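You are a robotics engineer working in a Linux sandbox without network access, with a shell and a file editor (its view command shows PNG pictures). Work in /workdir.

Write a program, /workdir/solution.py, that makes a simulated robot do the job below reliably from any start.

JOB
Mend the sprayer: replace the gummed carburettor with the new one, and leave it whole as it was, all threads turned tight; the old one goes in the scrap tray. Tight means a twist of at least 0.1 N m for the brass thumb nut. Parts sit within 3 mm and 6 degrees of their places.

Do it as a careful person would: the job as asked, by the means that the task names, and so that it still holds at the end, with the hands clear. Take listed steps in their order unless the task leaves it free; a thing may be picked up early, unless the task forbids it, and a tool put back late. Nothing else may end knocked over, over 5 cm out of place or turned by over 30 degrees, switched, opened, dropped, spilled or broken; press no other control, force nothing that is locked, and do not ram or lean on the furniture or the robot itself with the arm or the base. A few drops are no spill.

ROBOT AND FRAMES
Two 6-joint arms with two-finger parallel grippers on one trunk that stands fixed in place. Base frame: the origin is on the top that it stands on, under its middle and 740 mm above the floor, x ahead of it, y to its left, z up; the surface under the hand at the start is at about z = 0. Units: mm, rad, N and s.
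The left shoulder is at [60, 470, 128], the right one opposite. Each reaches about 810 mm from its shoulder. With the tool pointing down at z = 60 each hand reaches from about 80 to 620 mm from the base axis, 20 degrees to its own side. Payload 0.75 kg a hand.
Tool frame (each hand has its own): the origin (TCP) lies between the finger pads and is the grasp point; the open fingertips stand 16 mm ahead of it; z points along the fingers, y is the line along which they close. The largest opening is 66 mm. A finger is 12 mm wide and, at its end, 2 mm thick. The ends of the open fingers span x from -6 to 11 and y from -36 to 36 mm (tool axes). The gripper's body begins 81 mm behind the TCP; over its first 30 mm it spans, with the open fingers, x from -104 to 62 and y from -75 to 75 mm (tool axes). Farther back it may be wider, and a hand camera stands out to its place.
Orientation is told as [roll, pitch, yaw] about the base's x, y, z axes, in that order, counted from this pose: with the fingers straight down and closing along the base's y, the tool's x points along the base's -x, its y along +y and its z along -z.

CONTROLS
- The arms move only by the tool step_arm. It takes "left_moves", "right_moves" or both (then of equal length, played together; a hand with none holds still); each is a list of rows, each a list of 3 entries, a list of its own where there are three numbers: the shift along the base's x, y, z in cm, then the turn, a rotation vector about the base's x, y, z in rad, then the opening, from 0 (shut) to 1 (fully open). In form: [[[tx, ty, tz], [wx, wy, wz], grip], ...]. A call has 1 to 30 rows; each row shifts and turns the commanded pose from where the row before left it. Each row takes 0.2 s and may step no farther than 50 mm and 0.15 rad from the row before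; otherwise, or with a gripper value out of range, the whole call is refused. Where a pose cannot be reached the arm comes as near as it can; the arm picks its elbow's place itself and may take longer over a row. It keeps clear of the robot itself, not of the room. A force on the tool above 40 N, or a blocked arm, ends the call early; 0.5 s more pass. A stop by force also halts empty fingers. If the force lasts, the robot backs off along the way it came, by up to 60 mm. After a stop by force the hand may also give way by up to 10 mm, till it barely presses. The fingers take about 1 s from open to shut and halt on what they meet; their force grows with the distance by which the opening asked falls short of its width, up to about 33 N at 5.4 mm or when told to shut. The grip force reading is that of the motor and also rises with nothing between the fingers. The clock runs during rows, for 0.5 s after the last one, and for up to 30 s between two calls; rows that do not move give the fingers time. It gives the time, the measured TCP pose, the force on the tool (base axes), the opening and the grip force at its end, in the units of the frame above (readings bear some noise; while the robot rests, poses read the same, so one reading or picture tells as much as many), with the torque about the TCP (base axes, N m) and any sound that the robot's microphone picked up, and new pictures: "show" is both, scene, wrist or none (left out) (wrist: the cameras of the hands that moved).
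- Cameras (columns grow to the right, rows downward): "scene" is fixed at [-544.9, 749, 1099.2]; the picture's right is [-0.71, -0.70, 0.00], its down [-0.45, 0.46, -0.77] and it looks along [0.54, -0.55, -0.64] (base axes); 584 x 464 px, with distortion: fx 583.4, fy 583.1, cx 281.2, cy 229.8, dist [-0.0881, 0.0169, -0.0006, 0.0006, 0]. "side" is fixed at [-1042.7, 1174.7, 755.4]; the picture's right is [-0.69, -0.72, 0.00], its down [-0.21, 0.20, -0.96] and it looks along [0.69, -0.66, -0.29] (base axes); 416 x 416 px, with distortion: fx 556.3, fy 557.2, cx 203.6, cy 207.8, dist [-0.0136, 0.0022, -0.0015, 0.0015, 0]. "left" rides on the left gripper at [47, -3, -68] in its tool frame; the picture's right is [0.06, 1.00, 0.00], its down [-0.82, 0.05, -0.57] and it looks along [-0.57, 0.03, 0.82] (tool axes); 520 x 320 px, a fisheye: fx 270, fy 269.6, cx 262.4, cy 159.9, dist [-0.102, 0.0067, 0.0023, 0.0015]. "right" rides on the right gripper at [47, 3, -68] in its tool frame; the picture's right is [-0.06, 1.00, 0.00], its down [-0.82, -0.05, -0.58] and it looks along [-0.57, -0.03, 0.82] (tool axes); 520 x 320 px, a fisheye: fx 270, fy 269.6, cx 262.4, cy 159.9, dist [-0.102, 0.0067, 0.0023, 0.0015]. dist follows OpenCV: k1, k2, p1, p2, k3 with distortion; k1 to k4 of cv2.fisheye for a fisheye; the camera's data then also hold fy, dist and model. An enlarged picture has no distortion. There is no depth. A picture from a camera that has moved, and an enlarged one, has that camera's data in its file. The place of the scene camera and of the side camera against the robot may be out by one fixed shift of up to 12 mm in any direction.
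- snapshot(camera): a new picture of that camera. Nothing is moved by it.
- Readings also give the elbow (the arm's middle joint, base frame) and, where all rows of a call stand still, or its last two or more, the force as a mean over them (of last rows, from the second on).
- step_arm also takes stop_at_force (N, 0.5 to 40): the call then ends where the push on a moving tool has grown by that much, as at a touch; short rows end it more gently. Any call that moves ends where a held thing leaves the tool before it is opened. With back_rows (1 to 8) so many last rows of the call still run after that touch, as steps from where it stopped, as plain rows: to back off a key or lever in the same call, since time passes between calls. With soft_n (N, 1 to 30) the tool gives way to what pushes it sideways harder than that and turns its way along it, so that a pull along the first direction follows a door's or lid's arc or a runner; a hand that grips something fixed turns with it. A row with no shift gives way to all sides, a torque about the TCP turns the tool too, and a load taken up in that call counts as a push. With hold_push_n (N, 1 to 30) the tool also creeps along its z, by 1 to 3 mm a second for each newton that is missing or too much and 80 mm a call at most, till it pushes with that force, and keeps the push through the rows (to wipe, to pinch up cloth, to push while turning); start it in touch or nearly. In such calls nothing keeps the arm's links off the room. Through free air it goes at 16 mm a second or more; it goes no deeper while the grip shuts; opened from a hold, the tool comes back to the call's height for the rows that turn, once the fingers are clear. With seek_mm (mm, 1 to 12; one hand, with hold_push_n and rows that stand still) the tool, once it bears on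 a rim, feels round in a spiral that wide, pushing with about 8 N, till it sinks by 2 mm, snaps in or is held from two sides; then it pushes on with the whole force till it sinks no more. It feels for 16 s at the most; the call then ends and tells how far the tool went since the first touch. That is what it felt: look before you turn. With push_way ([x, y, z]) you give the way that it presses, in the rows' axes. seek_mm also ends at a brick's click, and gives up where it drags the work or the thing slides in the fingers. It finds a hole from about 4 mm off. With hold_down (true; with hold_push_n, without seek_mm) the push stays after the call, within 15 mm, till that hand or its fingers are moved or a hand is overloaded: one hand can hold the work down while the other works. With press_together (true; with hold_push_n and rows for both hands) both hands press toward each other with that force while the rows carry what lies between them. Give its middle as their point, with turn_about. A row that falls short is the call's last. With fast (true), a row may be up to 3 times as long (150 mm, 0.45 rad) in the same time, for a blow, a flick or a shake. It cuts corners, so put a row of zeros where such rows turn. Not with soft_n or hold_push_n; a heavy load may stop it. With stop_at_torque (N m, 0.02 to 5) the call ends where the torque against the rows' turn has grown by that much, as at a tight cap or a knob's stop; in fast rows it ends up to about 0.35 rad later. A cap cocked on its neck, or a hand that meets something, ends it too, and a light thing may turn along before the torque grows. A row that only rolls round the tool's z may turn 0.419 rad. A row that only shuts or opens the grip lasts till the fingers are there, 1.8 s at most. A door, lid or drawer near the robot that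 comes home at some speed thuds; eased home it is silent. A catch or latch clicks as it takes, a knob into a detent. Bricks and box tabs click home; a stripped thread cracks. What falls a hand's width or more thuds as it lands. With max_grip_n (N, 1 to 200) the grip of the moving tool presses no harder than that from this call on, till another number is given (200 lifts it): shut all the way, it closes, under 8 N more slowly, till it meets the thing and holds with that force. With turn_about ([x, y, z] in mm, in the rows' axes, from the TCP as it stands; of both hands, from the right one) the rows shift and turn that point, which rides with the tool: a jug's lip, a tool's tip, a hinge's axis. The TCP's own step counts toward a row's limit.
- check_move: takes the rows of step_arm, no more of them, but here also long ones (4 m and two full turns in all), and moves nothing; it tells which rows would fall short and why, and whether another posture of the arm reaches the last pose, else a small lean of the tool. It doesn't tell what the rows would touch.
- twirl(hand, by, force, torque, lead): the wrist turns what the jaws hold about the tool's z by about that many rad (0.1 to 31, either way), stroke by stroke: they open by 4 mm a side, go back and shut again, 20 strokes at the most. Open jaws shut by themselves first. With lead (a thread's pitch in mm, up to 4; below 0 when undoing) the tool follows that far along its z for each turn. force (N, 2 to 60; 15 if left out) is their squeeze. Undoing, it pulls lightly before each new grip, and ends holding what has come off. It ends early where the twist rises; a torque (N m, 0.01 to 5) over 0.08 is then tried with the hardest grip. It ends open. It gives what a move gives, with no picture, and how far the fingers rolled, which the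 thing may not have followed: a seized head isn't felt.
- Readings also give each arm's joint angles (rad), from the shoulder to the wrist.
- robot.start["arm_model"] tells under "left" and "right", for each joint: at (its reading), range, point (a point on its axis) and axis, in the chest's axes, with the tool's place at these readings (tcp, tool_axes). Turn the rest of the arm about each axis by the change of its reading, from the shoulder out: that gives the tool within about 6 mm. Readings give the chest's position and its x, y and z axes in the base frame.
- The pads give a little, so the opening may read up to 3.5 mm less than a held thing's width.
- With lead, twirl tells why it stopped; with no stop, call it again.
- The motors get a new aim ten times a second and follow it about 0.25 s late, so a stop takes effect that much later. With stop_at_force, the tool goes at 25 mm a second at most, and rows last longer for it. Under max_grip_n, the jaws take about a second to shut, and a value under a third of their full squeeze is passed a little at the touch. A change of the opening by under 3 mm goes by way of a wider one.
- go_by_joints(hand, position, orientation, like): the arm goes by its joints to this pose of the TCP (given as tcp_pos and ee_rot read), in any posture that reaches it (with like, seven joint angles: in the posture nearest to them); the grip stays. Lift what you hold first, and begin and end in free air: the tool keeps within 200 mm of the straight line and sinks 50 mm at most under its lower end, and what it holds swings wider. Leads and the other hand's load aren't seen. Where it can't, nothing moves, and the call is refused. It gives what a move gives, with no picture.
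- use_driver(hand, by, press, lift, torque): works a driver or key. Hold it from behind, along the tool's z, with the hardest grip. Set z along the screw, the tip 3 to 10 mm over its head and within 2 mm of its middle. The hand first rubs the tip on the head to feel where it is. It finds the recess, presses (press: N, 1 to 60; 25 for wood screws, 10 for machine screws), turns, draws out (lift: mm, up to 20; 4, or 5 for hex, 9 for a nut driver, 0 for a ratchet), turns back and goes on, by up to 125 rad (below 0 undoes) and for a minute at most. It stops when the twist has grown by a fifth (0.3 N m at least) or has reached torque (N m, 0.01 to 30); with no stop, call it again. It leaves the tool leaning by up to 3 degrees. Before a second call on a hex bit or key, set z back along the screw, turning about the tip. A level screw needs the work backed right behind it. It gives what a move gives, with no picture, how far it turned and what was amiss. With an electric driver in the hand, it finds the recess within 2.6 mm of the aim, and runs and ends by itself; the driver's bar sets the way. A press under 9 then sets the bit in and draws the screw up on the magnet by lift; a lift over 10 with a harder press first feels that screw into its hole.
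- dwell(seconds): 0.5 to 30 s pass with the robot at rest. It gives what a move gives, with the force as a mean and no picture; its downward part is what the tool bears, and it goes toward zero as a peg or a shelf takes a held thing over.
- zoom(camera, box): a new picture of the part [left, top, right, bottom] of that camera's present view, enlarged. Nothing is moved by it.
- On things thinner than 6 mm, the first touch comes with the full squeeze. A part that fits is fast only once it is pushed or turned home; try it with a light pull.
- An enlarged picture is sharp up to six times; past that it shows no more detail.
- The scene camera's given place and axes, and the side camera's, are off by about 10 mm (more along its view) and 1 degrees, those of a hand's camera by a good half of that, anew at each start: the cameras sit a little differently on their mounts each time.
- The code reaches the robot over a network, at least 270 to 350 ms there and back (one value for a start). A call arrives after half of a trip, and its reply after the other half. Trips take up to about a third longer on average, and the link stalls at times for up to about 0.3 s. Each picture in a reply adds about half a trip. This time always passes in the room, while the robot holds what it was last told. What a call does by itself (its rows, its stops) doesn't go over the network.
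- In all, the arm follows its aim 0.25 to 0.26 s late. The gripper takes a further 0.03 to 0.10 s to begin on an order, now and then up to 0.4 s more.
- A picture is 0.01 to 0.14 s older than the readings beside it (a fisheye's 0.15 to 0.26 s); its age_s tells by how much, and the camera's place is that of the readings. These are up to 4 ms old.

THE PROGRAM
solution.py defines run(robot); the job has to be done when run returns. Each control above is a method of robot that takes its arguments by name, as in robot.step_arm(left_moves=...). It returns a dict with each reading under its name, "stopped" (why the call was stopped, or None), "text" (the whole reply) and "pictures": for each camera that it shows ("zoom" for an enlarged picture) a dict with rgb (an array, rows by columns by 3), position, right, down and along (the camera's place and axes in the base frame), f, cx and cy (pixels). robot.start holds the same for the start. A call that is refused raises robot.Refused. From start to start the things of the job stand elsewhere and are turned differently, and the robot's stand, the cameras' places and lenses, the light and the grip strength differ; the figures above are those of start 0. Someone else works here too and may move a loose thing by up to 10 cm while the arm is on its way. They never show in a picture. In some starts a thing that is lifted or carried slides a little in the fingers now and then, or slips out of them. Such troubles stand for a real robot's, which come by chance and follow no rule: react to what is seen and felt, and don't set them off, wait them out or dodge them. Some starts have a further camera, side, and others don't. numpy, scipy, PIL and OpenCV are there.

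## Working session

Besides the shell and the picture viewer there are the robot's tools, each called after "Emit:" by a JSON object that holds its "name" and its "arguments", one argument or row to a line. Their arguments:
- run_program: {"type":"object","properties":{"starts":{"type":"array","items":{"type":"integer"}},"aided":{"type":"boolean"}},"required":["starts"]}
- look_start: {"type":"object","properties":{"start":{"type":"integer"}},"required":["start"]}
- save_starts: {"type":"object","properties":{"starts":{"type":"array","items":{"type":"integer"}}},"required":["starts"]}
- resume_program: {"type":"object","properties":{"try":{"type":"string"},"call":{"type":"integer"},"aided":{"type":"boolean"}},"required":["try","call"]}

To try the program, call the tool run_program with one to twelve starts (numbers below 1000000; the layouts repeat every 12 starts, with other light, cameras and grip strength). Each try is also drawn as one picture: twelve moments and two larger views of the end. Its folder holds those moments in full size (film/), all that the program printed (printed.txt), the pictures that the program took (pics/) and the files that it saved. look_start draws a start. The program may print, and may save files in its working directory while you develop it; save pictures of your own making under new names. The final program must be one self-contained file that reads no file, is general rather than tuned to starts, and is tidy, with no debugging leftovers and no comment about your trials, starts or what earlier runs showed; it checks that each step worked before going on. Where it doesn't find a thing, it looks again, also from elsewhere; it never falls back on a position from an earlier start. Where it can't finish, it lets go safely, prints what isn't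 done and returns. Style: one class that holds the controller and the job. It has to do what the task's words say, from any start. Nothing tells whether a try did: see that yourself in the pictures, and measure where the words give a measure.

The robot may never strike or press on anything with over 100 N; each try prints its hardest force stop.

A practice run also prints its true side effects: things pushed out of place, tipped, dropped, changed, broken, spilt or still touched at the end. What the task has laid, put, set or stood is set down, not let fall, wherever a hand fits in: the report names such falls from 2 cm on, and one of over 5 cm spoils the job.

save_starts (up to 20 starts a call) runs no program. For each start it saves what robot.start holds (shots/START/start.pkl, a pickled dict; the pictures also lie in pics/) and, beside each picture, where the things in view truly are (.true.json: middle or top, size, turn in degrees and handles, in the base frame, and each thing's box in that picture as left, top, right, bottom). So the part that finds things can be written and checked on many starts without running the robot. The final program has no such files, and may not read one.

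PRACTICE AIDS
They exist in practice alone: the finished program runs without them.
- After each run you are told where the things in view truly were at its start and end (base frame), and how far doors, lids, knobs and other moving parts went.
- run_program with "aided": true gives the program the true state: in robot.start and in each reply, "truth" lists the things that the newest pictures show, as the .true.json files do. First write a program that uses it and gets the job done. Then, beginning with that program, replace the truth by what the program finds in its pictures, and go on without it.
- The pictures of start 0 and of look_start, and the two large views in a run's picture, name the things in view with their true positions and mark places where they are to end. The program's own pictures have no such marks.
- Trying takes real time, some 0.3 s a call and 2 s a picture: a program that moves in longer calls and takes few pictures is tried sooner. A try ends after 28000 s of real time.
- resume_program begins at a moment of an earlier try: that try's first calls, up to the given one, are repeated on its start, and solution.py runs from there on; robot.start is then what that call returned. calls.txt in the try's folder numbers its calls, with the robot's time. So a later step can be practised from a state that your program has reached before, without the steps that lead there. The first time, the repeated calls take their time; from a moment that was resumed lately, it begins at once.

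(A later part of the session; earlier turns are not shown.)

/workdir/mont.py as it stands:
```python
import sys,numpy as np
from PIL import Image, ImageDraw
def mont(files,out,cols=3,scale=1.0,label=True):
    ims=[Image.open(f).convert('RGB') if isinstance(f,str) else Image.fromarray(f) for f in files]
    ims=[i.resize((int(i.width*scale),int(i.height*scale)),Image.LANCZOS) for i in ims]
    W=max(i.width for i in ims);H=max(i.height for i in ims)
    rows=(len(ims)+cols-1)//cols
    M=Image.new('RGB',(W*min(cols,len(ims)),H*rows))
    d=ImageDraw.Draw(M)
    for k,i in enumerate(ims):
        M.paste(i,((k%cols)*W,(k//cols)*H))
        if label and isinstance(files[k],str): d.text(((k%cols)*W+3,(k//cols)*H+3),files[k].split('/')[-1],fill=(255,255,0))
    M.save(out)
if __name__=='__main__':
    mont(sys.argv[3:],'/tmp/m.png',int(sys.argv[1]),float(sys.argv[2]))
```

View /tmp/m.png

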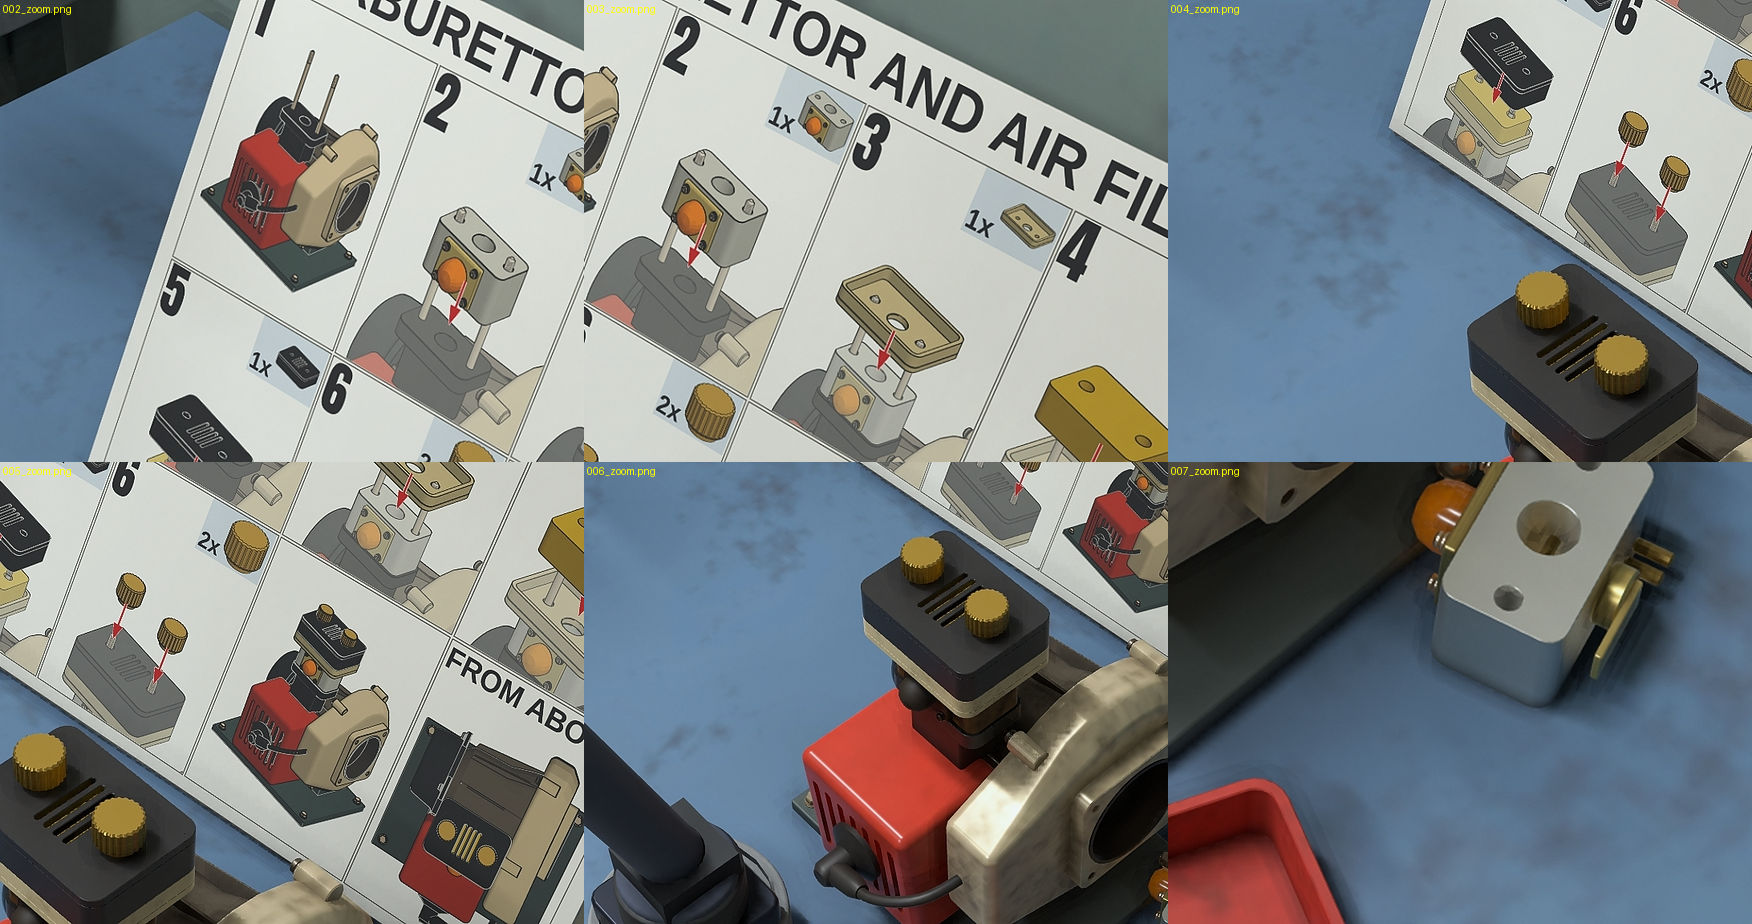

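```bash
cd /workdir && cat > solution.py <<'EOF'
import numpy as np, os, sys
from scipy.spatial.transform import Rotation as Rot
def show(r,h='right'):
    print(round(r['t'],1),r[h+'_tcp_pos'],r[h+'_ee_rot'],r[h+'_force'],r[h+'_ft_torque'],r[h+'_opening'],r[h+'_joint angles'],r['stopped'])
def run(robot):
    print(os.getcwd(), sys.path[:3])
    s=robot.start
    p=np.array(s['right_tcp_pos'])
    def go(d,w=(0,0,0),n=None,g=1,show_='none'):
        d=np.array(d,float);w=np.array(w,float)
        n=n or int(max(np.ceil(np.linalg.norm(d)/30),np.ceil(np.linalg.norm(w)/0.12),1))
        kw={} if show_=='none' else dict(show=show_)
        r=robot.step_arm(right_moves=[[list(d/n/10),list(w/n),g]]*n,**kw)
        print('go',d,w,end=' -> ');show(r);return r
    r=go(np.array([145,60,330])-p,show_='both')
    print(r['text'])
    go([0,0,0]);go([0,0,0]);go([0,0,0],n=5)
    for k in range(6): go([1,0,0])
    for k in range(8): go([-1,0,0])
    for k in range(6): go([0,1,0])
    for k in range(8): go([0,-1,0])
    for k in range(6): go([0,0,1])
    for k in range(8): go([0,0,-1])
    go([0,0,-60],show_='wrist')
    robot.zoom(camera='right',box=[130,0,390,160])
    go([0,0,0],[0,0,1.57],show_='both')
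    go([0,0,0],[0,0,-3.14],show_='both')
EOF
```

```text
(no output)
```

Emit:
{"name": "run_program", "arguments": {
  "starts": [0],
  "aided": true
}}

```text
start 0: the program ran to its end; ended at 64 s after 50 calls; force stops 0; side effects: none; picture: runs/003_start0/film.png
truly, at the start (base frame, mm): new carburettor middle [179.0, -92.0, 15.0], turned -15.0 degrees; cream filter housing middle [145.0, 60.0, 178.0], turned -90.0 degrees; black filter cover middle [145.0, 60.0, 194.0], turned -90.0 degrees; brass thumb nut middle [145.0, 82.0, 211.0], turned -90.0 degrees; brass thumb nut middle [145.0, 38.0, 211.0], turned -90.0 degrees; gummed carburettor middle [141.0, 60.0, 157.0], turned -90.0 degrees; scrap tray top [37.0, -207.0, 4.0], turned 125.0 degrees; carburettor leaflet middle [435.0, 63.0, 133.0], turned -80.0 degrees; scrap tray middle [37.0, -207.0, 12.0], turned 125.0 degrees
truly, at the end (base frame, mm): new carburettor middle [179.0, -92.0, 15.0], turned -15.0 degrees; cream filter housing middle [145.0, 60.0, 178.0], turned -90.0 degrees; black filter cover middle [145.0, 60.0, 194.0], turned -90.0 degrees; brass thumb nut middle [145.0, 82.0, 211.0], turned -90.0 degrees; brass thumb nut middle [145.0, 38.0, 211.0], turned -90.0 degrees; gummed carburettor middle [141.0, 60.0, 157.0], turned -90.0 degrees; scrap tray top [37.0, -207.0, 4.0], turned 125.0 degrees; carburettor leaflet middle [435.0, 63.0, 133.0], turned -80.0 degrees; scrap tray middle [37.0, -207.0, 12.0], turned 125.0 degrees
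9, 0.003, 2.196, 1.143] None
go [0. 0. 1.] [0. 0. 0.] -> 40.4 [226.8, -99.5, 359.7] [-0.009, 0.007, 0.004] [-0.5, 0.3, -0.8] [0.18, 0.0, 0.0] 66.0 [1.147, 0.367, 0.0, 0.59, 0.003, 2.196, 1.143] None
go [0. 0. 1.] [0. 0. 0.] -> 41.4 [226.8, -99.6, 359.8] [-0.009, 0.005, 0.003] [-0.5, 1.1, -1.2] [0.16, 0.0, 0.02] 66.0 [1.147, 0.367, 0.0, 0.59, 0.003, 2.196, 1.143] None
go [0. 0. 1.] [0. 0. 0.] -> 42.5 [226.5, -100.3, 361.0] [-0.009, 0.005, 0.003] [4.5, 8.8, 7.1] [0.05, 0.04, 0.01] 66.0 [1.147, 0.367, 0.0, 0.586, 0.003, 2.199, 1.143] None
go [ 0.  0. -1.] [0. 0. 0.] -> 43.8 [226.6, -100.4, 361.1] [-0.009, 0.005, 0.003] [-1.3, -0.7, -3.0] [0.24, -0.05, 0.01] 66.0 [1.147, 0.367, 0.0, 0.585, 0.003, 2.201, 1.143] None
go [ 0.  0. -1.] [0. 0. 0.] -> 44.9 [226.8, -100.6, 360.3] [-0.011, 0.007, 0.003] [3.9, 10.4, 11.0] [-0.24, 0.16, 0.03] 66.0 [1.147, 0.367, 0.0, 0.59, 0.003, 2.199, 1.143] None
go [ 0.  0. -1.] [0. 0. 0.] -> 46.0 [226.8, -100.6, 360.3] [-0.011, 0.007, 0.003] [3.8, 10.3, 9.7] [-0.21, 0.09, 0.05] 66.0 [1.147, 0.367, 0.0, 0.59, 0.003, 2.199, 1.143] None
go [ 0.  0. -1.] [0. 0. 0.] -> 47.1 [226.8, -100.1, 358.8] [-0.014, 0.009, 0.004] [4.8, 11.3, 11.2] [-0.29, 0.15, 0.04] 66.0 [1.147, 0.365, 0.0, 0.597, 0.003, 2.196, 1.143] None
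go [ 0.  0. -1.] [0. 0. 0.] -> 48.1 [226.9, -99.8, 358.5] [-0.012, 0.007, 0.003] [5.0, 11.3, 11.0] [-0.28, 0.14, 0.02] 66.0 [1.147, 0.365, 0.0, 0.599, 0.003, 2.192, 1.143] None
go [ 0.  0. -1.] [0. 0. 0.] -> 49.2 [227.4, -98.9, 355.2] [-0.017, 0.01, 0.003] [7.0, 14.8, 12.5] [-0.28, 0.15, 0.01] 66.0 [1.147, 0.363, 0.0, 0.614, 0.003, 2.183, 1.143] None
go [ 0.  0. -1.] [0. 0. 0.] -> 50.3 [227.5, -98.6, 354.7] [-0.017, 0.01, 0.003] [7.1, 15.0, 12.5] [-0.3, 0.14, 0.01] 66.0 [1.147, 0.363, 0.0, 0.618, 0.003, 2.182, 1.143] None
go [ 0.  0. -1.] [0. 0. 0.] -> 51.4 [227.9, -98.1, 351.7] [-0.021, 0.012, 0.003] [6.8, 17.2, 12.6] [-0.3, 0.14, 0.03] 66.0 [1.147, 0.36, 0.0, 0.634, 0.003, 2.171, 1.143] None
go [  0.   0. -60.] [0. 0. 0.] -> 52.6 [227.2, -99.1, 291.9] [-0.021, 0.012, 0.002] [6.9, 13.1, 6.8] [-0.15, 0.14, -0.01] 66.0 [1.147, 0.22, 0.0, 1.066, 0.003, 1.878, 1.143] None
go [0. 0. 0.] [0.   0.   1.57] -> 57.0 [226.8, -100.3, 291.8] [0.017, 0.021, 1.569] [0.6, 1.5, -2.2] [0.23, -0.25, -0.06] 66.0 [1.143, 0.216, 0.0, 1.072, 0.007, 1.88, -0.424] None
go [0. 0. 0.] [ 0.    0.   -3.14] -> 63.7 [227.0, -102.0, 293.3] [-0.003, -0.024, -1.557] [5.2, 11.2, 6.1] [-0.26, 0.17, 0.02] 66.0 [1.148, 0.209, 0.0, 1.079, -0.007, 1.878, 2.704] None
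```

```bash
cd /workdir && d=$(ls -d runs/* | tail -1); cat $d/printed.txt; ls $d/pics | grep png
```

```text
go [-107.4  200.4  -39. ] [0. 0. 0.] -> 1.2 [228.3, -102.3, 362.0] [-0.007, 0.005, 0.007] [-5.4, -12.5, -11.7] [0.3, -0.18, -0.04] 66.0 [1.141, 0.36, 0.0, 0.593, 0.003, 2.196, 1.134] None
t: 1.2
left_tcp_pos: [300.8, 469.6, 325.3]
left_ee_rot: [0.002, 0.009, 0.0]
left_force: [0.4, 0.8, 0.9]
left_ft_torque: [0.03, 0.11, 0.03]
left_opening: 66.1
left_grip_force: 0.1
left_joint angles: [0.003, -0.335, 0.0, 1.587, -0.002, 1.901, 0.002]
left_elbow: [17.9, 469.3, 432.9]
right_tcp_pos: [228.3, -102.3, 362.0]
right_ee_rot: [-0.007, 0.005, 0.007]
right_force: [-5.4, -12.5, -11.7]
right_ft_torque: [0.3, -0.18, -0.04]
right_opening: 66.0
right_grip_force: 0.1
right_joint angles: [1.141, 0.36, 0.0, 0.593, 0.003, 2.196, 1.134]
right_elbow: [126.1, -324.9, 389.0]
right hand out of reach, approached as far as the arm can: row 2 (row 2: joint 5 at its end (1 is at the shoulder); short by 10.0 mm and 0.0 rad)
right joints allow a turn about the tool's z of: [1.92, -4.189]
chest position: [0.1, -0.1, 128.0]
chest axes: [[1.0, 0.0, 0.0], [0.0, 1.0, 0.0], [0.0, 0.0, 1.0]]
go [0. 0. 0.] [0. 0. 0.] -> 2.6 [228.3, -102.2, 362.2] [-0.005, 0.004, 0.007] [-4.5, -11.7, -12.4] [0.25, -0.17, -0.01] 66.0 [1.141, 0.361, 0.0, 0.592, 0.003, 2.196, 1.134] None
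go [0. 0. 0.] [0. 0. 0.] -> 3.7 [228.3, -102.2, 362.2] [-0.005, 0.004, 0.007] [-5.8, -10.7, -10.2] [0.26, -0.16, -0.02] 66.0 [1.141, 0.361, 0.0, 0.592, 0.003, 2.197, 1.134] None
go [0. 0. 0.] [0. 0. 0.] -> 5.6 [228.3, -102.1, 362.3] [-0.005, 0.004, 0.007] [-4.7, -11.2, -9.3] [0.2, -0.16, -0.01] 66.0 [1.141, 0.361, 0.0, 0.59, 0.003, 2.197, 1.136] None
go [1. 0. 0.] [0. 0. 0.] -> 6.7 [228.5, -101.7, 361.2] [-0.007, 0.005, 0.007] [-5.7, -10.7, -9.4] [0.01, -0.03, 0.02] 66.0 [1.141, 0.363, 0.0, 0.59, 0.003, 2.197, 1.136] None
go [1. 0. 0.] [0. 0. 0.] -> 7.8 [230.2, -101.4, 360.5] [-0.009, 0.005, 0.003] [-6.9, -13.3, -11.3] [0.08, -0.06, -0.03] 66.0 [1.138, 0.368, 0.0, 0.586, 0.003, 2.197, 1.136] None
go [1. 0. 0.] [0. 0. 0.] -> 8.8 [230.3, -101.3, 360.6] [-0.009, 0.005, 0.003] [-5.4, -11.6, -10.8] [0.06, -0.1, -0.08] 66.0 [1.138, 0.368, 0.0, 0.585, 0.003, 2.197, 1.136] None
go [1. 0. 0.] [0. 0. 0.] -> 9.9 [231.8, -101.2, 359.7] [-0.009, 0.005, 0.003] [-4.9, -10.6, -9.3] [-0.04, -0.02, -0.06] 66.0 [1.134, 0.372, 0.0, 0.583, 0.003, 2.199, 1.131] None
go [1. 0. 0.] [0. 0. 0.] -> 11.0 [232.1, -100.3, 359.9] [-0.007, 0.005, 0.003] [-6.2, -13.0, -11.0] [0.15, -0.1, -0.02] 66.0 [1.134, 0.374, 0.0, 0.578, 0.003, 2.199, 1.131] None
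go [1. 0. 0.] [0. 0. 0.] -> 12.1 [233.3, -100.3, 359.9] [-0.005, 0.005, 0.003] [-6.5, -13.1, -12.2] [0.3, -0.14, -0.02] 66.0 [1.131, 0.377, 0.0, 0.571, 0.003, 2.201, 1.129] None
go [-1.  0.  0.] [0. 0. 0.] -> 13.2 [233.3, -100.3, 359.8] [-0.005, 0.005, 0.003] [0.4, -0.7, 0.8] [0.09, -0.05, -0.05] 66.0 [1.131, 0.377, 0.0, 0.572, 0.003, 2.201, 1.129] None
go [-1.  0.  0.] [0. 0. 0.] -> 14.3 [233.3, -100.3, 359.8] [-0.007, 0.005, 0.003] [-1.3, -3.9, -2.6] [0.08, -0.08, -0.06] 66.0 [1.131, 0.377, 0.0, 0.572, 0.003, 2.201, 1.129] None
go [-1.  0.  0.] [0. 0. 0.] -> 15.4 [233.2, -100.7, 358.7] [-0.01, 0.007, 0.003] [4.0, 7.5, 7.9] [-0.17, 0.04, -0.03] 66.0 [1.131, 0.377, 0.0, 0.578, 0.003, 2.199, 1.129] None
go [-1.  0.  0.] [0. 0. 0.] -> 16.5 [232.4, -100.0, 358.7] [-0.01, 0.007, 0.005] [3.6, 5.0, 6.2] [-0.18, 0.07, 0.0] 66.0 [1.133, 0.377, 0.0, 0.578, 0.003, 2.199, 1.129] None
go [-1.  0.  0.] [0. 0. 0.] -> 17.6 [231.5, -99.7, 358.6] [-0.01, 0.007, 0.005] [3.1, 4.7, 4.7] [0.03, -0.03, 0.03] 66.0 [1.136, 0.377, 0.0, 0.578, 0.003, 2.199, 1.133] None
go [-1.  0.  0.] [0. 0. 0.] -> 18.7 [231.4, -99.7, 358.6] [-0.01, 0.007, 0.005] [3.3, 4.7, 3.8] [-0.01, -0.05, -0.01] 66.0 [1.136, 0.377, 0.0, 0.579, 0.003, 2.199, 1.133] None
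go [-1.  0.  0.] [0. 0. 0.] -> 19.7 [230.0, -99.0, 358.7] [-0.01, 0.007, 0.005] [2.1, 5.0, 5.0] [-0.04, -0.04, 0.02] 66.0 [1.14, 0.375, 0.0, 0.579, 0.003, 2.199, 1.136] None
go [-1.  0.  0.] [0. 0. 0.] -> 20.8 [228.9, -98.6, 358.6] [-0.01, 0.007, 0.003] [3.6, 6.9, 6.3] [-0.13, -0.02, -0.01] 66.0 [1.143, 0.375, 0.0, 0.579, 0.003, 2.199, 1.14] None
go [0. 1. 0.] [0. 0. 0.] -> 22.0 [228.9, -98.5, 358.6] [-0.01, 0.007, 0.003] [-0.6, -1.0, -0.3] [0.06, -0.09, 0.03] 66.0 [1.143, 0.375, 0.0, 0.579, 0.003, 2.199, 1.14] None
go [0. 1. 0.] [0. 0. 0.] -> 23.0 [228.0, -98.4, 358.5] [-0.01, 0.007, 0.003] [3.6, 7.5, 9.0] [-0.32, 0.12, 0.03] 66.0 [1.145, 0.375, 0.0, 0.581, 0.003, 2.199, 1.141] None
go [0. 1. 0.] [0. 0. 0.] -> 24.1 [227.7, -98.1, 358.5] [-0.01, 0.007, 0.003] [-1.3, -3.2, -2.9] [-0.11, 0.0, 0.0] 66.0 [1.145, 0.375, 0.0, 0.581, 0.003, 2.199, 1.143] None
go [0. 1. 0.] [0. 0. 0.] -> 25.3 [227.7, -97.7, 359.6] [-0.007, 0.005, 0.004] [-5.8, -12.9, -12.8] [0.2, -0.13, 0.0] 66.0 [1.147, 0.377, 0.0, 0.572, 0.003, 2.199, 1.143] None
go [0. 1. 0.] [0. 0. 0.] -> 26.3 [227.1, -96.7, 359.0] [-0.009, 0.005, 0.004] [-4.5, -10.7, -9.1] [0.01, -0.04, 0.05] 66.0 [1.148, 0.379, 0.0, 0.572, 0.003, 2.199, 1.145] None
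go [0. 1. 0.] [0. 0. 0.] -> 27.4 [227.3, -96.2, 359.0] [-0.007, 0.005, 0.004] [-5.0, -12.9, -12.5] [0.24, -0.13, 0.01] 66.0 [1.148, 0.382, 0.0, 0.567, 0.003, 2.201, 1.147] None
go [ 0. -1.  0.] [0. 0. 0.] -> 28.5 [227.3, -96.5, 359.6] [-0.007, 0.005, 0.004] [-4.5, -9.5, -8.7] [0.22, -0.13, 0.01] 66.0 [1.148, 0.386, 0.0, 0.56, 0.003, 2.204, 1.147] None
go [ 0. -1.  0.] [0. 0. 0.] -> 29.6 [227.2, -96.5, 359.5] [-0.007, 0.005, 0.004] [-0.4, -1.7, -0.2] [-0.01, 0.0, -0.02] 66.0 [1.148, 0.384, 0.0, 0.56, 0.003, 2.204, 1.147] None
go [ 0. -1.  0.] [0. 0. 0.] -> 30.7 [227.2, -96.4, 359.4] [-0.007, 0.005, 0.004] [-0.7, -2.5, -1.5] [0.03, 0.01, -0.01] 66.0 [1.148, 0.386, 0.0, 0.562, 0.003, 2.204, 1.147] None
go [ 0. -1.  0.] [0. 0. 0.] -> 31.7 [227.3, -96.3, 357.0] [-0.014, 0.009, 0.004] [3.3, 6.2, 4.6] [-0.15, 0.06, -0.01] 66.0 [1.148, 0.384, 0.0, 0.572, 0.003, 2.201, 1.147] None
go [ 0. -1.  0.] [0. 0. 0.] -> 32.8 [227.2, -96.3, 357.1] [-0.014, 0.009, 0.004] [2.2, 5.4, 5.0] [-0.14, 0.05, -0.02] 66.0 [1.148, 0.384, 0.0, 0.572, 0.003, 2.201, 1.147] None
go [ 0. -1.  0.] [0. 0. 0.] -> 33.9 [227.8, -95.3, 352.4] [-0.021, 0.012, 0.004] [9.1, 17.9, 13.6] [-0.26, 0.24, 0.03] 66.0 [1.148, 0.38, 0.0, 0.599, 0.003, 2.189, 1.145] None
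go [ 0. -1.  0.] [0. 0. 0.] -> 35.0 [227.7, -95.7, 352.7] [-0.021, 0.012, 0.004] [3.6, 9.4, 3.4] [0.08, 0.02, 0.04] 66.0 [1.148, 0.377, 0.0, 0.6, 0.003, 2.187, 1.145] None
go [ 0. -1.  0.] [0. 0. 0.] -> 36.0 [227.2, -97.7, 353.4] [-0.021, 0.012, 0.004] [7.6, 17.3, 13.5] [-0.28, 0.22, 0.05] 66.0 [1.148, 0.367, 0.0, 0.618, 0.003, 2.18, 1.145] None
go [0. 0. 1.] [0. 0. 0.] -> 37.2 [226.9, -98.0, 354.8] [-0.017, 0.011, 0.004] [-1.9, -2.3, -7.2] [0.35, -0.1, 0.04] 66.0 [1.148, 0.367, 0.0, 0.611, 0.003, 2.183, 1.145] None
go [0. 0. 1.] [0. 0. 0.] -> 38.2 [227.2, -98.9, 358.6] [-0.01, 0.007, 0.004] [-3.5, -7.5, -8.4] [0.3, -0.1, 0.0] 66.0 [1.147, 0.367, 0.0, 0.595, 0.003, 2.192, 1.143] None
go [0. 0. 1.] [0. 0. 0.] -> 39.3 [226.8, -99.5, 359.7] [-0.009, 0.007, 0.004] [-2.4, -4.7, -6.8] [0.22, -0.09, 0.02] 66.0 [1.147, 0.367, 0.0, 0.59, 0.003, 2.196, 1.143] None
go [0. 0. 1.] [0. 0. 0.] -> 40.4 [226.8, -99.5, 359.7] [-0.009, 0.007, 0.004] [-0.5, 0.3, -0.8] [0.18, 0.0, 0.0] 66.0 [1.147, 0.367, 0.0, 0.59, 0.003, 2.196, 1.143] None
go [0. 0. 1.] [0. 0. 0.] -> 41.4 [226.8, -99.6, 359.8] [-0.009, 0.005, 0.003] [-0.5, 1.1, -1.2] [0.16, 0.0, 0.02] 66.0 [1.147, 0.367, 0.0, 0.59, 0.003, 2.196, 1.143] None
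go [0. 0. 1.] [0. 0. 0.] -> 42.5 [226.5, -100.3, 361.0] [-0.009, 0.005, 0.003] [4.5, 8.8, 7.1] [0.05, 0.04, 0.01] 66.0 [1.147, 0.367, 0.0, 0.586, 0.003, 2.199, 1.143] None
go [ 0.  0. -1.] [0. 0. 0.] -> 43.8 [226.6, -100.4, 361.1] [-0.009, 0.005, 0.003] [-1.3, -0.7, -3.0] [0.24, -0.05, 0.01] 66.0 [1.147, 0.367, 0.0, 0.585, 0.003, 2.201, 1.143] None
go [ 0.  0. -1.] [0. 0. 0.] -> 44.9 [226.8, -100.6, 360.3] [-0.011, 0.007, 0.003] [3.9, 10.4, 11.0] [-0.24, 0.16, 0.03] 66.0 [1.147, 0.367, 0.0, 0.59, 0.003, 2.199, 1.143] None
go [ 0.  0. -1.] [0. 0. 0.] -> 46.0 [226.8, -100.6, 360.3] [-0.011, 0.007, 0.003] [3.8, 10.3, 9.7] [-0.21, 0.09, 0.05] 66.0 [1.147, 0.367, 0.0, 0.59, 0.003, 2.199, 1.143] None
go [ 0.  0. -1.] [0. 0. 0.] -> 47.1 [226.8, -100.1, 358.8] [-0.014, 0.009, 0.004] [4.8, 11.3, 11.2] [-0.29, 0.15, 0.04] 66.0 [1.147, 0.365, 0.0, 0.597, 0.003, 2.196, 1.143] None
go [ 0.  0. -1.] [0. 0. 0.] -> 48.1 [226.9, -99.8, 358.5] [-0.012, 0.007, 0.003] [5.0, 11.3, 11.0] [-0.28, 0.14, 0.02] 66.0 [1.147, 0.365, 0.0, 0.599, 0.003, 2.192, 1.143] None
go [ 0.  0. -1.] [0. 0. 0.] -> 49.2 [227.4, -98.9, 355.2] [-0.017, 0.01, 0.003] [7.0, 14.8, 12.5] [-0.28, 0.15, 0.01] 66.0 [1.147, 0.363, 0.0, 0.614, 0.003, 2.183, 1.143] None
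go [ 0.  0. -1.] [0. 0. 0.] -> 50.3 [227.5, -98.6, 354.7] [-0.017, 0.01, 0.003] [7.1, 15.0, 12.5] [-0.3, 0.14, 0.01] 66.0 [1.147, 0.363, 0.0, 0.618, 0.003, 2.182, 1.143] None
go [ 0.  0. -1.] [0. 0. 0.] -> 51.4 [227.9, -98.1, 351.7] [-0.021, 0.012, 0.003] [6.8, 17.2, 12.6] [-0.3, 0.14, 0.03] 66.0 [1.147, 0.36, 0.0, 0.634, 0.003, 2.171, 1.143] None
go [  0.   0. -60.] [0. 0. 0.] -> 52.6 [227.2, -99.1, 291.9] [-0.021, 0.012, 0.002] [6.9, 13.1, 6.8] [-0.15, 0.14, -0.01] 66.0 [1.147, 0.22, 0.0, 1.066, 0.003, 1.878, 1.143] None
go [0. 0. 0.] [0.   0.   1.57] -> 57.0 [226.8, -100.3, 291.8] [0.017, 0.021, 1.569] [0.6, 1.5, -2.2] [0.23, -0.25, -0.06] 66.0 [1.143, 0.216, 0.0, 1.072, 0.007, 1.88, -0.424] None
go [0. 0. 0.] [ 0.    0.   -3.14] -> 63.7 [227.0, -102.0, 293.3] [-0.003, -0.024, -1.557] [5.2, 11.2, 6.1] [-0.26, 0.17, 0.02] 66.0 [1.148, 0.209, 0.0, 1.079, -0.007, 1.878, 2.704] None
000_left.png
000_right.png
000_scene.png
000_side.png
001_right.png
001_scene.png
056_right.png
057_zoom.png
058_right.png
058_scene.png
059_right.png
059_scene.png
```

```bash
cd /workdir && mkdir -p dev && cat > dev/kin.py <<'EOF'
import numpy as np
from scipy.spatial.transform import Rotation as Rot
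DOWN=np.diag([-1.,1.,-1.])
L1=np.hypot(300,60); A1=np.arctan2(60,300); L2=300.; L3=199.8
def rx(a): c,s=np.cos(a),np.sin(a); return np.array([[1,0,0],[0,c,-s],[0,s,c]])
def ry(a): c,s=np.cos(a),np.sin(a); return np.array([[c,0,s],[0,1,0],[-s,0,c]])
def rz(a): c,s=np.cos(a),np.sin(a); return np.array([[c,-s,0],[s,c,0],[0,0,1]])
def rpy2R(e): return rz(e[2])@ry(e[1])@rx(e[0])@DOWN
def R2rpy(R): return Rot.from_matrix(R@DOWN).as_euler('xyz')
SG={'left':-1,'right':1}
def fk(h,q):
    g=SG[h]; S=np.array([60,-470*g,128.])
    R=rz(g*q[0])
    E=S+R@ry(q[1]+A1)@[0,0,L1]
    R=R@ry(q[1]+q[2]); W=E+R@[0,0,L2]
    R=R@rz(g*q[3])@ry(q[4])@rz(g*q[5])
    return W+R[:,2]*L3,R
def ik(h,p,R):
    g=SG[h]; S=np.array([60,-470*g,128.])
    d=p-R[:,2]*L3-S
    a=np.arctan2(d[1],d[0]); r=np.hypot(d[0],d[1]); D=np.linalg.norm(d)
    c1=(L1**2+D**2-L2**2)/(2*L1*D); c2=(L1**2+L2**2-D**2)/(2*L1*L2)
    if abs(c1)>1: return None
    u=np.arctan2(r,d[2])-np.arccos(c1); f=u+np.pi-np.arccos(c2)
    M=(rz(a)@ry(f)).T@R
    q4=np.arccos(np.clip(M[2,2],-1,1)); q3=np.arctan2(M[1,2],M[0,2]); q5=np.arctan2(M[2,1],-M[2,0])
    return np.array([g*a,u-A1,f-u+A1,g*q3,q4,g*q5])
def q6(r,h): q=np.array(r[h+'_joint angles']); return q[[0,1,3,4,5,6]]
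EOF
cat > dev/devlog.py <<'EOF'
import pickle,os
class Logged:
    def __init__(s,robot):
        s._r=robot; s.start=robot.start; s.Refused=robot.Refused
        s._f=open('log.pkl','wb'); s._n=0; s._put('start',{},robot.start)
    def _put(s,name,kw,r):
        pickle.dump((name,kw,r),s._f); s._f.flush()
    def note(s,name,**kw): s._put('note:'+name,kw,None)
    def __getattr__(s,name):
        def f(**kw):
            r=getattr(s._r,name)(**kw); s._put(name,kw,r); return r
        return f
def load(d):
    out=[]
    with open(os.path.join(d,'log.pkl'),'rb') as f:
        while True:
            try: out.append(pickle.load(f))
            except EOFError: break
    return out
def last(k=1):
    import glob
    return sorted(glob.glob('/workdir/runs/*'),key=lambda x:int(x.split('/')[-1].split('_')[0]))[-k]
EOF
python3 -c "
import sys;sys.path.insert(0,'dev')
from kin import *
import pickle
np.set_printoptions(precision=3,suppress=True)
for s in (0,3,4,11):
  d=pickle.load(open(f'shots/{s}/start.pkl','rb'))
  for h in ('left','right'):
    q=q6(d,h);p,R=fk(h,q)
    print(h,p-d[h+'_tcp_pos'],R2rpy(R)-d[h+'_ee_rot'],ik(h,np.array(d[h+'_tcp_pos']),rpy2R(d[h+'_ee_rot']))-q)
"
cat > solution.py <<'EOF'
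import numpy as np, sys
sys.path.insert(0,'/workdir/dev')
from kin import *
from devlog import Logged
def run(robot):
    robot=Logged(robot)
    s=robot.start; h='left'
    C=[np.array(s[h+'_tcp_pos']),rpy2R(s[h+'_ee_rot'])]
    def go(p,R,n=None,g=1,show=None,hold=0):
        d=np.array(p,float)-C[0];w=Rot.from_matrix(R@C[1].T).as_rotvec()
        n=n or int(max(np.ceil(np.linalg.norm(d)/30),np.ceil(np.linalg.norm(w)/0.12),1))
        kw={} if not show else dict(show=show)
        r=robot.step_arm(left_moves=[[list(d/n/10),list(w/n),g]]*n+[[[0,0,0],[0,0,0],g]]*hold,**kw)
        C[0]=np.array(p,float);C[1]=R
        robot.note('cmd',p=C[0],R=R)
        return r
    def pics():
        robot.snapshot(camera='left'); robot.snapshot(camera='scene')
    go([145,60,300],DOWN,hold=2);pics()
    go([145,60,260],DOWN,hold=2);pics()
    q0=ik(h,*C)
    for j in range(6):
        q=q0.copy()
        st=0.002 if j<3 else 0.004
        for k in [1]*8+[-1]*16+[1]*8:
            q[j]+=k*st; go(*fk(h,q))
    pics()
    go([145,60,260],rz(-1.57)@DOWN,hold=2);pics()
    go([145,60,260],rz(1.57)@DOWN,hold=2,n=28);pics()
EOF
```

```text
left [-0.161  0.056 -0.01 ] [-0.     0.002 -0.   ] [ 0.    -0.001  0.001 -0.    -0.002  0.001]
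right [ 0.44   0.436 -0.181] [ 0. -0. -0.] [ 0.    -0.002  0.002 -0.     0.     0.   ]
left [ 0.062 -0.148  0.422] [-0.001 -0.001 -0.   ] [-0.    -0.     0.002 -0.    -0.    -0.   ]
right [ 0.444 -0.018  0.173] [-0.     0.     0.002] [ 0.    -0.002  0.002  0.    -0.001  0.002]
left [-0.261  0.098  0.288] [-0.     0.001 -0.001] [ 0.    -0.     0.001 -0.    -0.002  0.002]
right [0.345 0.355 0.05 ] [ 0.    -0.001  0.001] [-0.    -0.001  0.002  0.     0.     0.001]
left [ 0.21  -0.126 -0.097] [-0.  0. -0.] [-0.    -0.001  0.    -0.     0.    -0.   ]
right [0.339 0.146 0.281] [ 0.001 -0.001  0.001] [ 0.    -0.001  0.002 -0.     0.     0.001]
```

Emit:
{"name": "run_program", "arguments": {
  "starts": [0]
}}

```text
start 0: the program ran to its end; ended at 233 s after 206 calls; force stops 0; side effects: none; picture: runs/004_start0/film.png
truly, at the start (base frame, mm): new carburettor middle [179.0, -92.0, 15.0], turned -15.0 degrees; cream filter housing middle [145.0, 60.0, 178.0], turned -90.0 degrees; black filter cover middle [145.0, 60.0, 194.0], turned -90.0 degrees; brass thumb nut middle [145.0, 82.0, 211.0], turned -90.0 degrees; brass thumb nut middle [145.0, 38.0, 211.0], turned -90.0 degrees; gummed carburettor middle [141.0, 60.0, 157.0], turned -90.0 degrees; scrap tray top [37.0, -207.0, 4.0], turned 125.0 degrees; carburettor leaflet middle [435.0, 63.0, 133.0], turned -80.0 degrees; scrap tray middle [37.0, -207.0, 12.0], turned 125.0 degrees
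truly, at the end (base frame, mm): new carburettor middle [179.0, -92.0, 15.0], turned -15.0 degrees; cream filter housing middle [145.0, 60.0, 178.0], turned -90.0 degrees; yellow filter foam middle [145.0, 60.0, 186.0], turned -90.0 degrees; black filter cover middle [145.0, 60.0, 194.0], turned -90.0 degrees; brass thumb nut middle [145.0, 82.0, 211.0], turned -90.0 degrees; brass thumb nut middle [145.0, 38.0, 211.0], turned -90.0 degrees; gummed carburettor middle [141.0, 60.0, 157.0], turned -90.0 degrees; scrap tray top [37.0, -207.0, 4.0], turned 125.0 degrees; carburettor leaflet middle [435.0, 63.0, 133.0], turned -80.0 degrees; scrap tray middle [37.0, -207.0, 12.0], turned 125.0 degrees
```

```bash
cd /workdir && python3 -c "
import sys;sys.path.insert(0,'dev')
from kin import *
from devlog import *
np.set_printoptions(precision=1,suppress=True,linewidth=200)
L=load(last()); h='left'
E=[];C=[]
for i,(n,kw,r) in enumerate(L):
    if n=='note:cmd':
        r=L[i-1][2]; qc=ik(h,kw['p'],kw['R']); q=ik(h,np.array(r[h+'_tcp_pos']),rpy2R(r[h+'_ee_rot']))
        E.append((q-qc)*1000);C.append(qc)
E=np.array(E)
print(E[:2]); print(E[-2:])
for j in range(6):
    b=E[2+32*j:34+32*j]
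    print(j,b[:,j]); print('   others start',b[0],'end',b[-1],'ptp',np.ptp(b,axis=0))
"; d=$(ls -d runs/* | tail -1); ls $d/pics/*left.png; python3 mont.py 3 1.1 $(ls $d/pics/*left.png | tail -5) $(ls $d/pics/*scene.png | tail -1)
```

```text
[[  5.8   8.2  -1.8 -10.6   7.9   0.4]
 [  5.4  28.8  -8.4  -9.7  11.3   0.8]]
[[  4.4   9.5   7.5   2.6  -4.3   7.8]
 [  6.4  19.3 -17.7  -5.9  30.9  -0.7]]
0 [ 3.4  4.5  2.8  2.5  3.7  2.3  2.6  2.4  4.6  6.6  8.6 10.  11.2  8.9 10.6  8.9 10.2  7.7  9.6  8.2 10.7 11.7 10.4  8.9  6.9  4.9  3.1  1.7  0.5  0.7  0.6  0.4]
   others start [ 3.4 27.7 -7.1 -9.7 11.1  1.9] end [  0.4  16.8  -3.1 -10.6  12.7   3.6] ptp [11.3 10.9  8.1  2.   9.3  8. ]
1 [14.9 13.  11.   9.   6.9  5.3  3.3  2.4  4.7  5.5  8.4 10.7 12.8 14.8 17.8 18.2 20.4 21.9 24.  25.6 27.  28.9 25.3 26.9 24.7 22.2 19.7 16.2 14.2 12.7 10.7  9. ]
   others start [  1.6  14.9  -3.5 -10.6  13.    2.9] end [  6.5   9.   -1.2 -12.3   7.1   6.4] ptp [ 4.9 26.5 11.4  4.3 11.3  3.6]
2 [-1.7 -4.  -6.  -6.1 -4.9 -7.5 -8.1 -9.6 -5.  -2.6 -0.2  1.8 -2.4 -1.8 -4.4 -6.7 -3.9 -0.5  1.5 -0.5  0.6  1.7  5.   0.5 -0.3 -3.3 -5.6 -6.6 -8.5 -7.6 -3.5 -4.5]
   others start [  6.4   8.2  -1.7 -11.9   4.5   6.4] end [ 6.6 10.1 -4.5 -9.3  4.8  7. ] ptp [ 1.5  3.5 14.5  5.8 12.2  2.1]
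3 [-13.3 -17.7 -12.5 -16.5 -12.1 -16.5 -13.1 -17.1 -13.1  -9.1  -4.9  -7.3  -9.7  -5.7  -8.8 -10.3  -6.4  -2.4  -6.6  -6.5  -9.3  -3.4 -11.6  -7.6 -11.6 -12.4 -16.4 -11.4 -14.1 -15.7 -16.7 -16.5]
   others start [  6.7   9.2  -2.9 -13.3   4.1   7.2] end [  7.3  10.8   0.1 -16.5   9.3   4.6] ptp [ 1.5  3.1  9.  15.4  9.1  8.4]
4 [ 2.9  6.5  1.7  7.2  3.7  4.4  0.3  5.4 11.2 17.   9.7 13.7 11.   6.3 14.2 10.4 14.3 11.1 15.7 11.1 13.9 18.5 12.1 16.1 12.3  8.3  9.2  5.   1.6  7.3  6.7  2.9]
   others start [  7.   11.8  -0.1 -14.2   2.9   4.7] end [  6.6  11.7  -4.7 -12.3   2.9   8.5] ptp [ 1.2  3.6 10.2  6.9 18.1  9.1]
5 [ 4.5  0.8  6.1  2.4  7.9  3.9  2.8 -1.2  4.9  8.9  5.8  9.8  6.9 10.9  7.9 11.7  7.7 11.7  8.7 12.7  8.3  5.3  9.3  6.4  2.1  3.8 -0.2 -0.9 -0.2 -0.2 -2.4  0.7]
   others start [  6.6  11.6  -4.3 -12.3   2.5   4.5] end [  7.8  11.3  -2.8 -12.8   8.3   0.7] ptp [ 2.4  2.1  4.   1.3  6.5 15.2]
runs/004_start0/pics/000_left.png
runs/004_start0/pics/002_left.png
runs/004_start0/pics/005_left.png
runs/004_start0/pics/229_left.png
runs/004_start0/pics/232_left.png
runs/004_start0/pics/235_left.png
```

View /tmp/m.png

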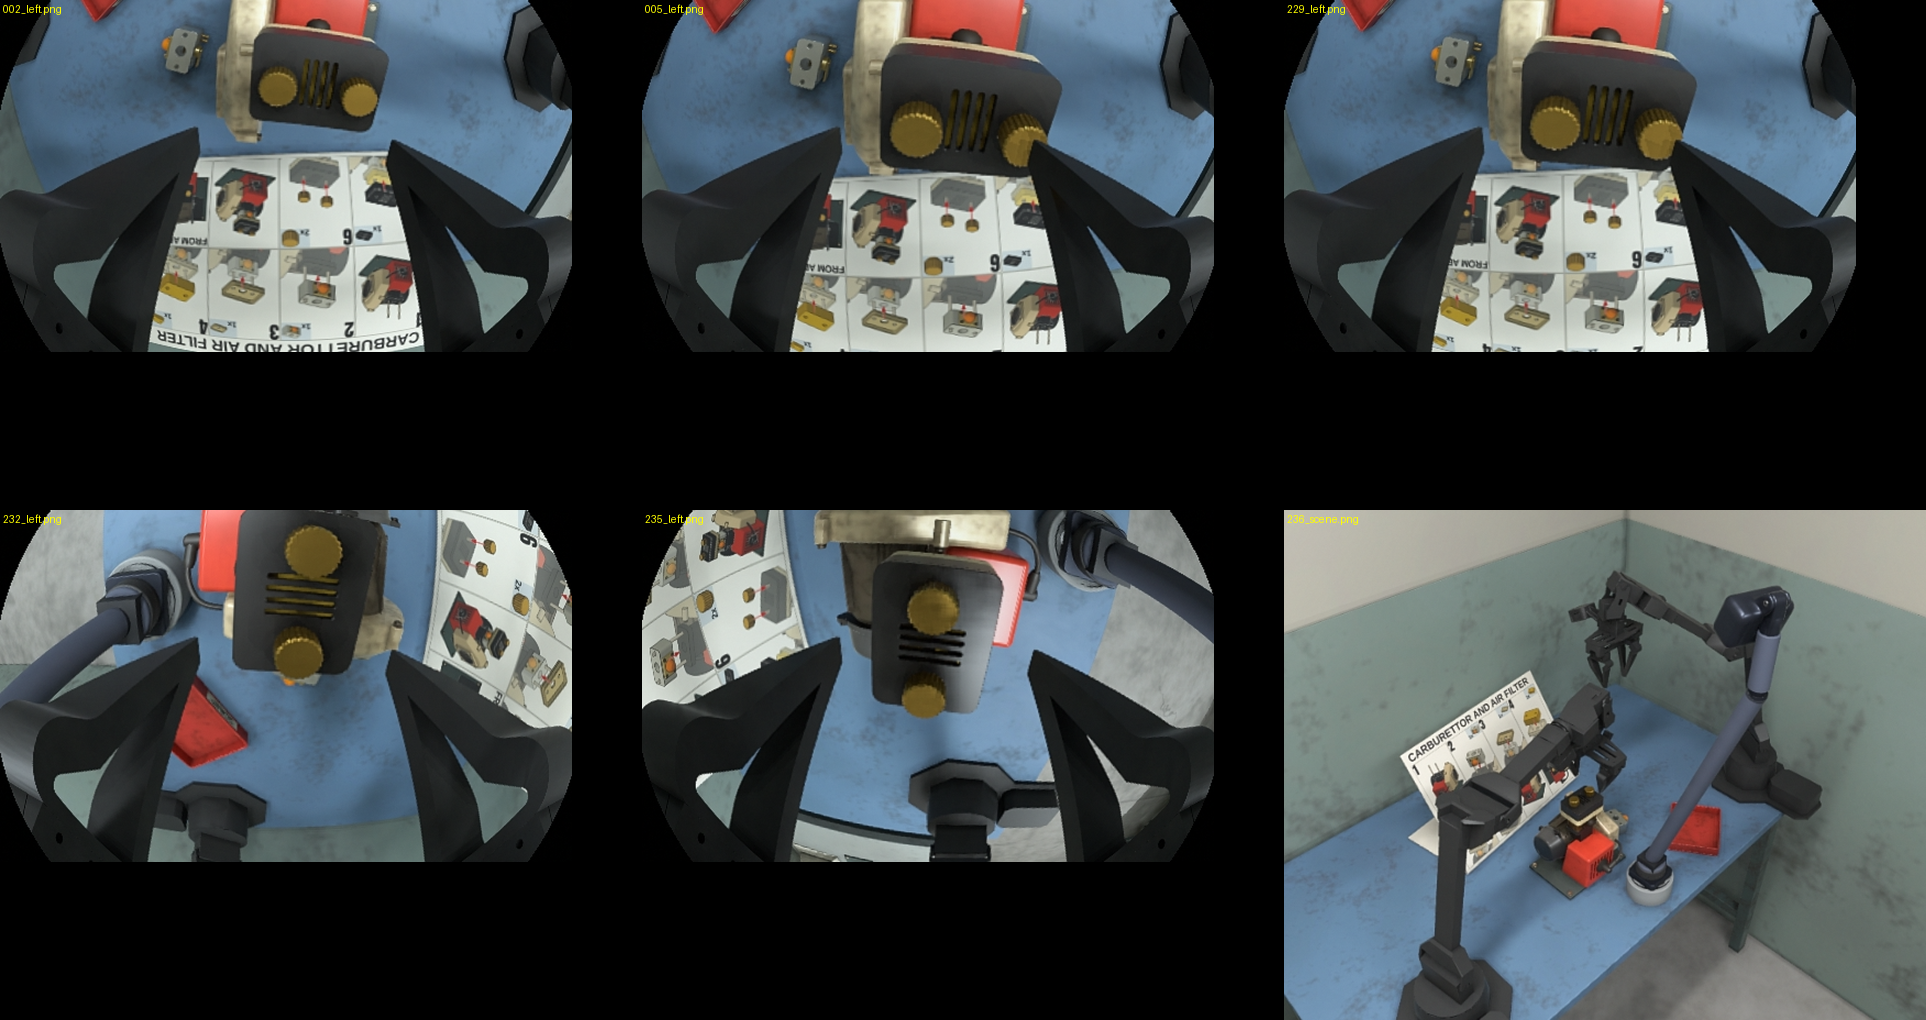

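```bash
cd /workdir && cat > dev/basic.py <<'EOF'
import numpy as np
from kin import *
class Arm:
    def __init__(s,robot,h):
        s.rb=robot;s.h=h;s.r=robot.start;s.g=min(1,s.r[h+'_opening']/66)
    @property
    def p(s): return np.array(s.r[s.h+'_tcp_pos'])
    @property
    def R(s): return rpy2R(s.r[s.h+'_ee_rot'])
    def rel(s,d=(0,0,0),w=(0,0,0),n=None,g=None,hold=0,**kw):
        d=np.array(d,float);w=np.array(w,float)
        if g is not None: s.g=g
        n=n or int(max(np.ceil(np.linalg.norm(d)/25),np.ceil(np.linalg.norm(w)/0.12),1))
        rows=[[list(d/n/10),list(w/n),s.g]]*n+[[[0,0,0],[0,0,0],s.g]]*hold
        s.r=s.rb.step_arm(**{s.h+'_moves':rows},**kw)
        if s.r['stopped']: print('STOP',s.r['stopped'])
        return s.r
    def to(s,p,R,it=2,**kw):
        for k in range(it):
            s.rel(np.array(p)-s.p,Rot.from_matrix(R@s.R.T).as_rotvec(),**kw)
    def snap(s): return s.rb.snapshot(camera=s.h)['pictures'][s.h]
    def zoom(s,box): return s.rb.zoom(camera=s.h,box=box)['pictures']['zoom']
EOF
cat > solution.py <<'EOF'
import numpy as np, sys
sys.path.insert(0,'/workdir/dev')
from basic import *
from devlog import Logged
def run(robot):
    robot=Logged(robot)
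    a=Arm(robot,'left')
    a.snap()
    for g in (0.75,0.5,0.25,0.0,1.0):
        a.rel(g=g);a.snap()
    a.to([145,60,290],DOWN)
    a.snap();a.zoom([175,0,435,160])
    a.to([135,55,260],DOWN)
    a.zoom([150,0,410,160])
    robot.note('rep')
    for n in (4,10,20):
      for k in range(4):
        a.rel([0,0,20],n=3);a.rel([0,0,-20],n=n); 
        if k<2: a.zoom([150,0,410,160])
    robot.note('shift')
    for k in range(8):
        a.rel([0.4,0.4,20],n=3);a.rel([0,0,-20],n=10); a.zoom([150,0,410,160])
    robot.note('views')
    a.to([145,60,290],rz(1.57)@DOWN); a.snap()
    a.to([145,120,290],rz(1.57)@DOWN); a.snap()
    a.to([220,120,290],rz(0)@DOWN); a.snap()
    a.to([145,200,290],rz(-1.57)@DOWN); a.snap()
    a.to([145,260,150],rx(-0.5)@rz(-1.57)@DOWN); a.snap()
    b=Arm(robot,'right')
    b.to([195,-110,200],DOWN); b.snap(); 
    b.to([195,-130,150],rz(1.57)@DOWN); b.snap(); 
    b.to([179,-130,120],rz(1.57)@DOWN); b.snap(); b.zoom([175,60,350,170])
EOF
```

```text
(no output)
```

Emit:
{"name": "run_program", "arguments": {
  "starts": [0]
}}

```text
start 0: the program ran to its end; ended at 156 s after 97 calls; force stops 0; side effects: none; picture: runs/005_start0/film.png
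truly, at the start (base frame, mm): new carburettor middle [179.0, -92.0, 15.0], turned -15.0 degrees; cream filter housing middle [145.0, 60.0, 178.0], turned -90.0 degrees; black filter cover middle [145.0, 60.0, 194.0], turned -90.0 degrees; brass thumb nut middle [145.0, 82.0, 211.0], turned -90.0 degrees; brass thumb nut middle [145.0, 38.0, 211.0], turned -90.0 degrees; gummed carburettor middle [141.0, 60.0, 157.0], turned -90.0 degrees; scrap tray top [37.0, -207.0, 4.0], turned 125.0 degrees; carburettor leaflet middle [435.0, 63.0, 133.0], turned -80.0 degrees; scrap tray middle [37.0, -207.0, 12.0], turned 125.0 degrees
truly, at the end (base frame, mm): new carburettor middle [179.0, -92.0, 15.0], turned -15.0 degrees; cream filter housing middle [145.0, 60.0, 178.0], turned -90.0 degrees; black filter cover middle [145.0, 60.0, 194.0], turned -90.0 degrees; brass thumb nut middle [145.0, 82.0, 211.0], turned -90.0 degrees; brass thumb nut middle [145.0, 38.0, 211.0], turned -90.0 degrees; gummed carburettor middle [141.0, 60.0, 157.0], turned -90.0 degrees; scrap tray top [37.0, -207.0, 4.0], turned 125.0 degrees; scrap tray middle [37.0, -207.0, 12.0], turned 125.0 degrees; carburettor leaflet middle [435.0, 63.0, 133.0], turned -80.0 degrees
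```

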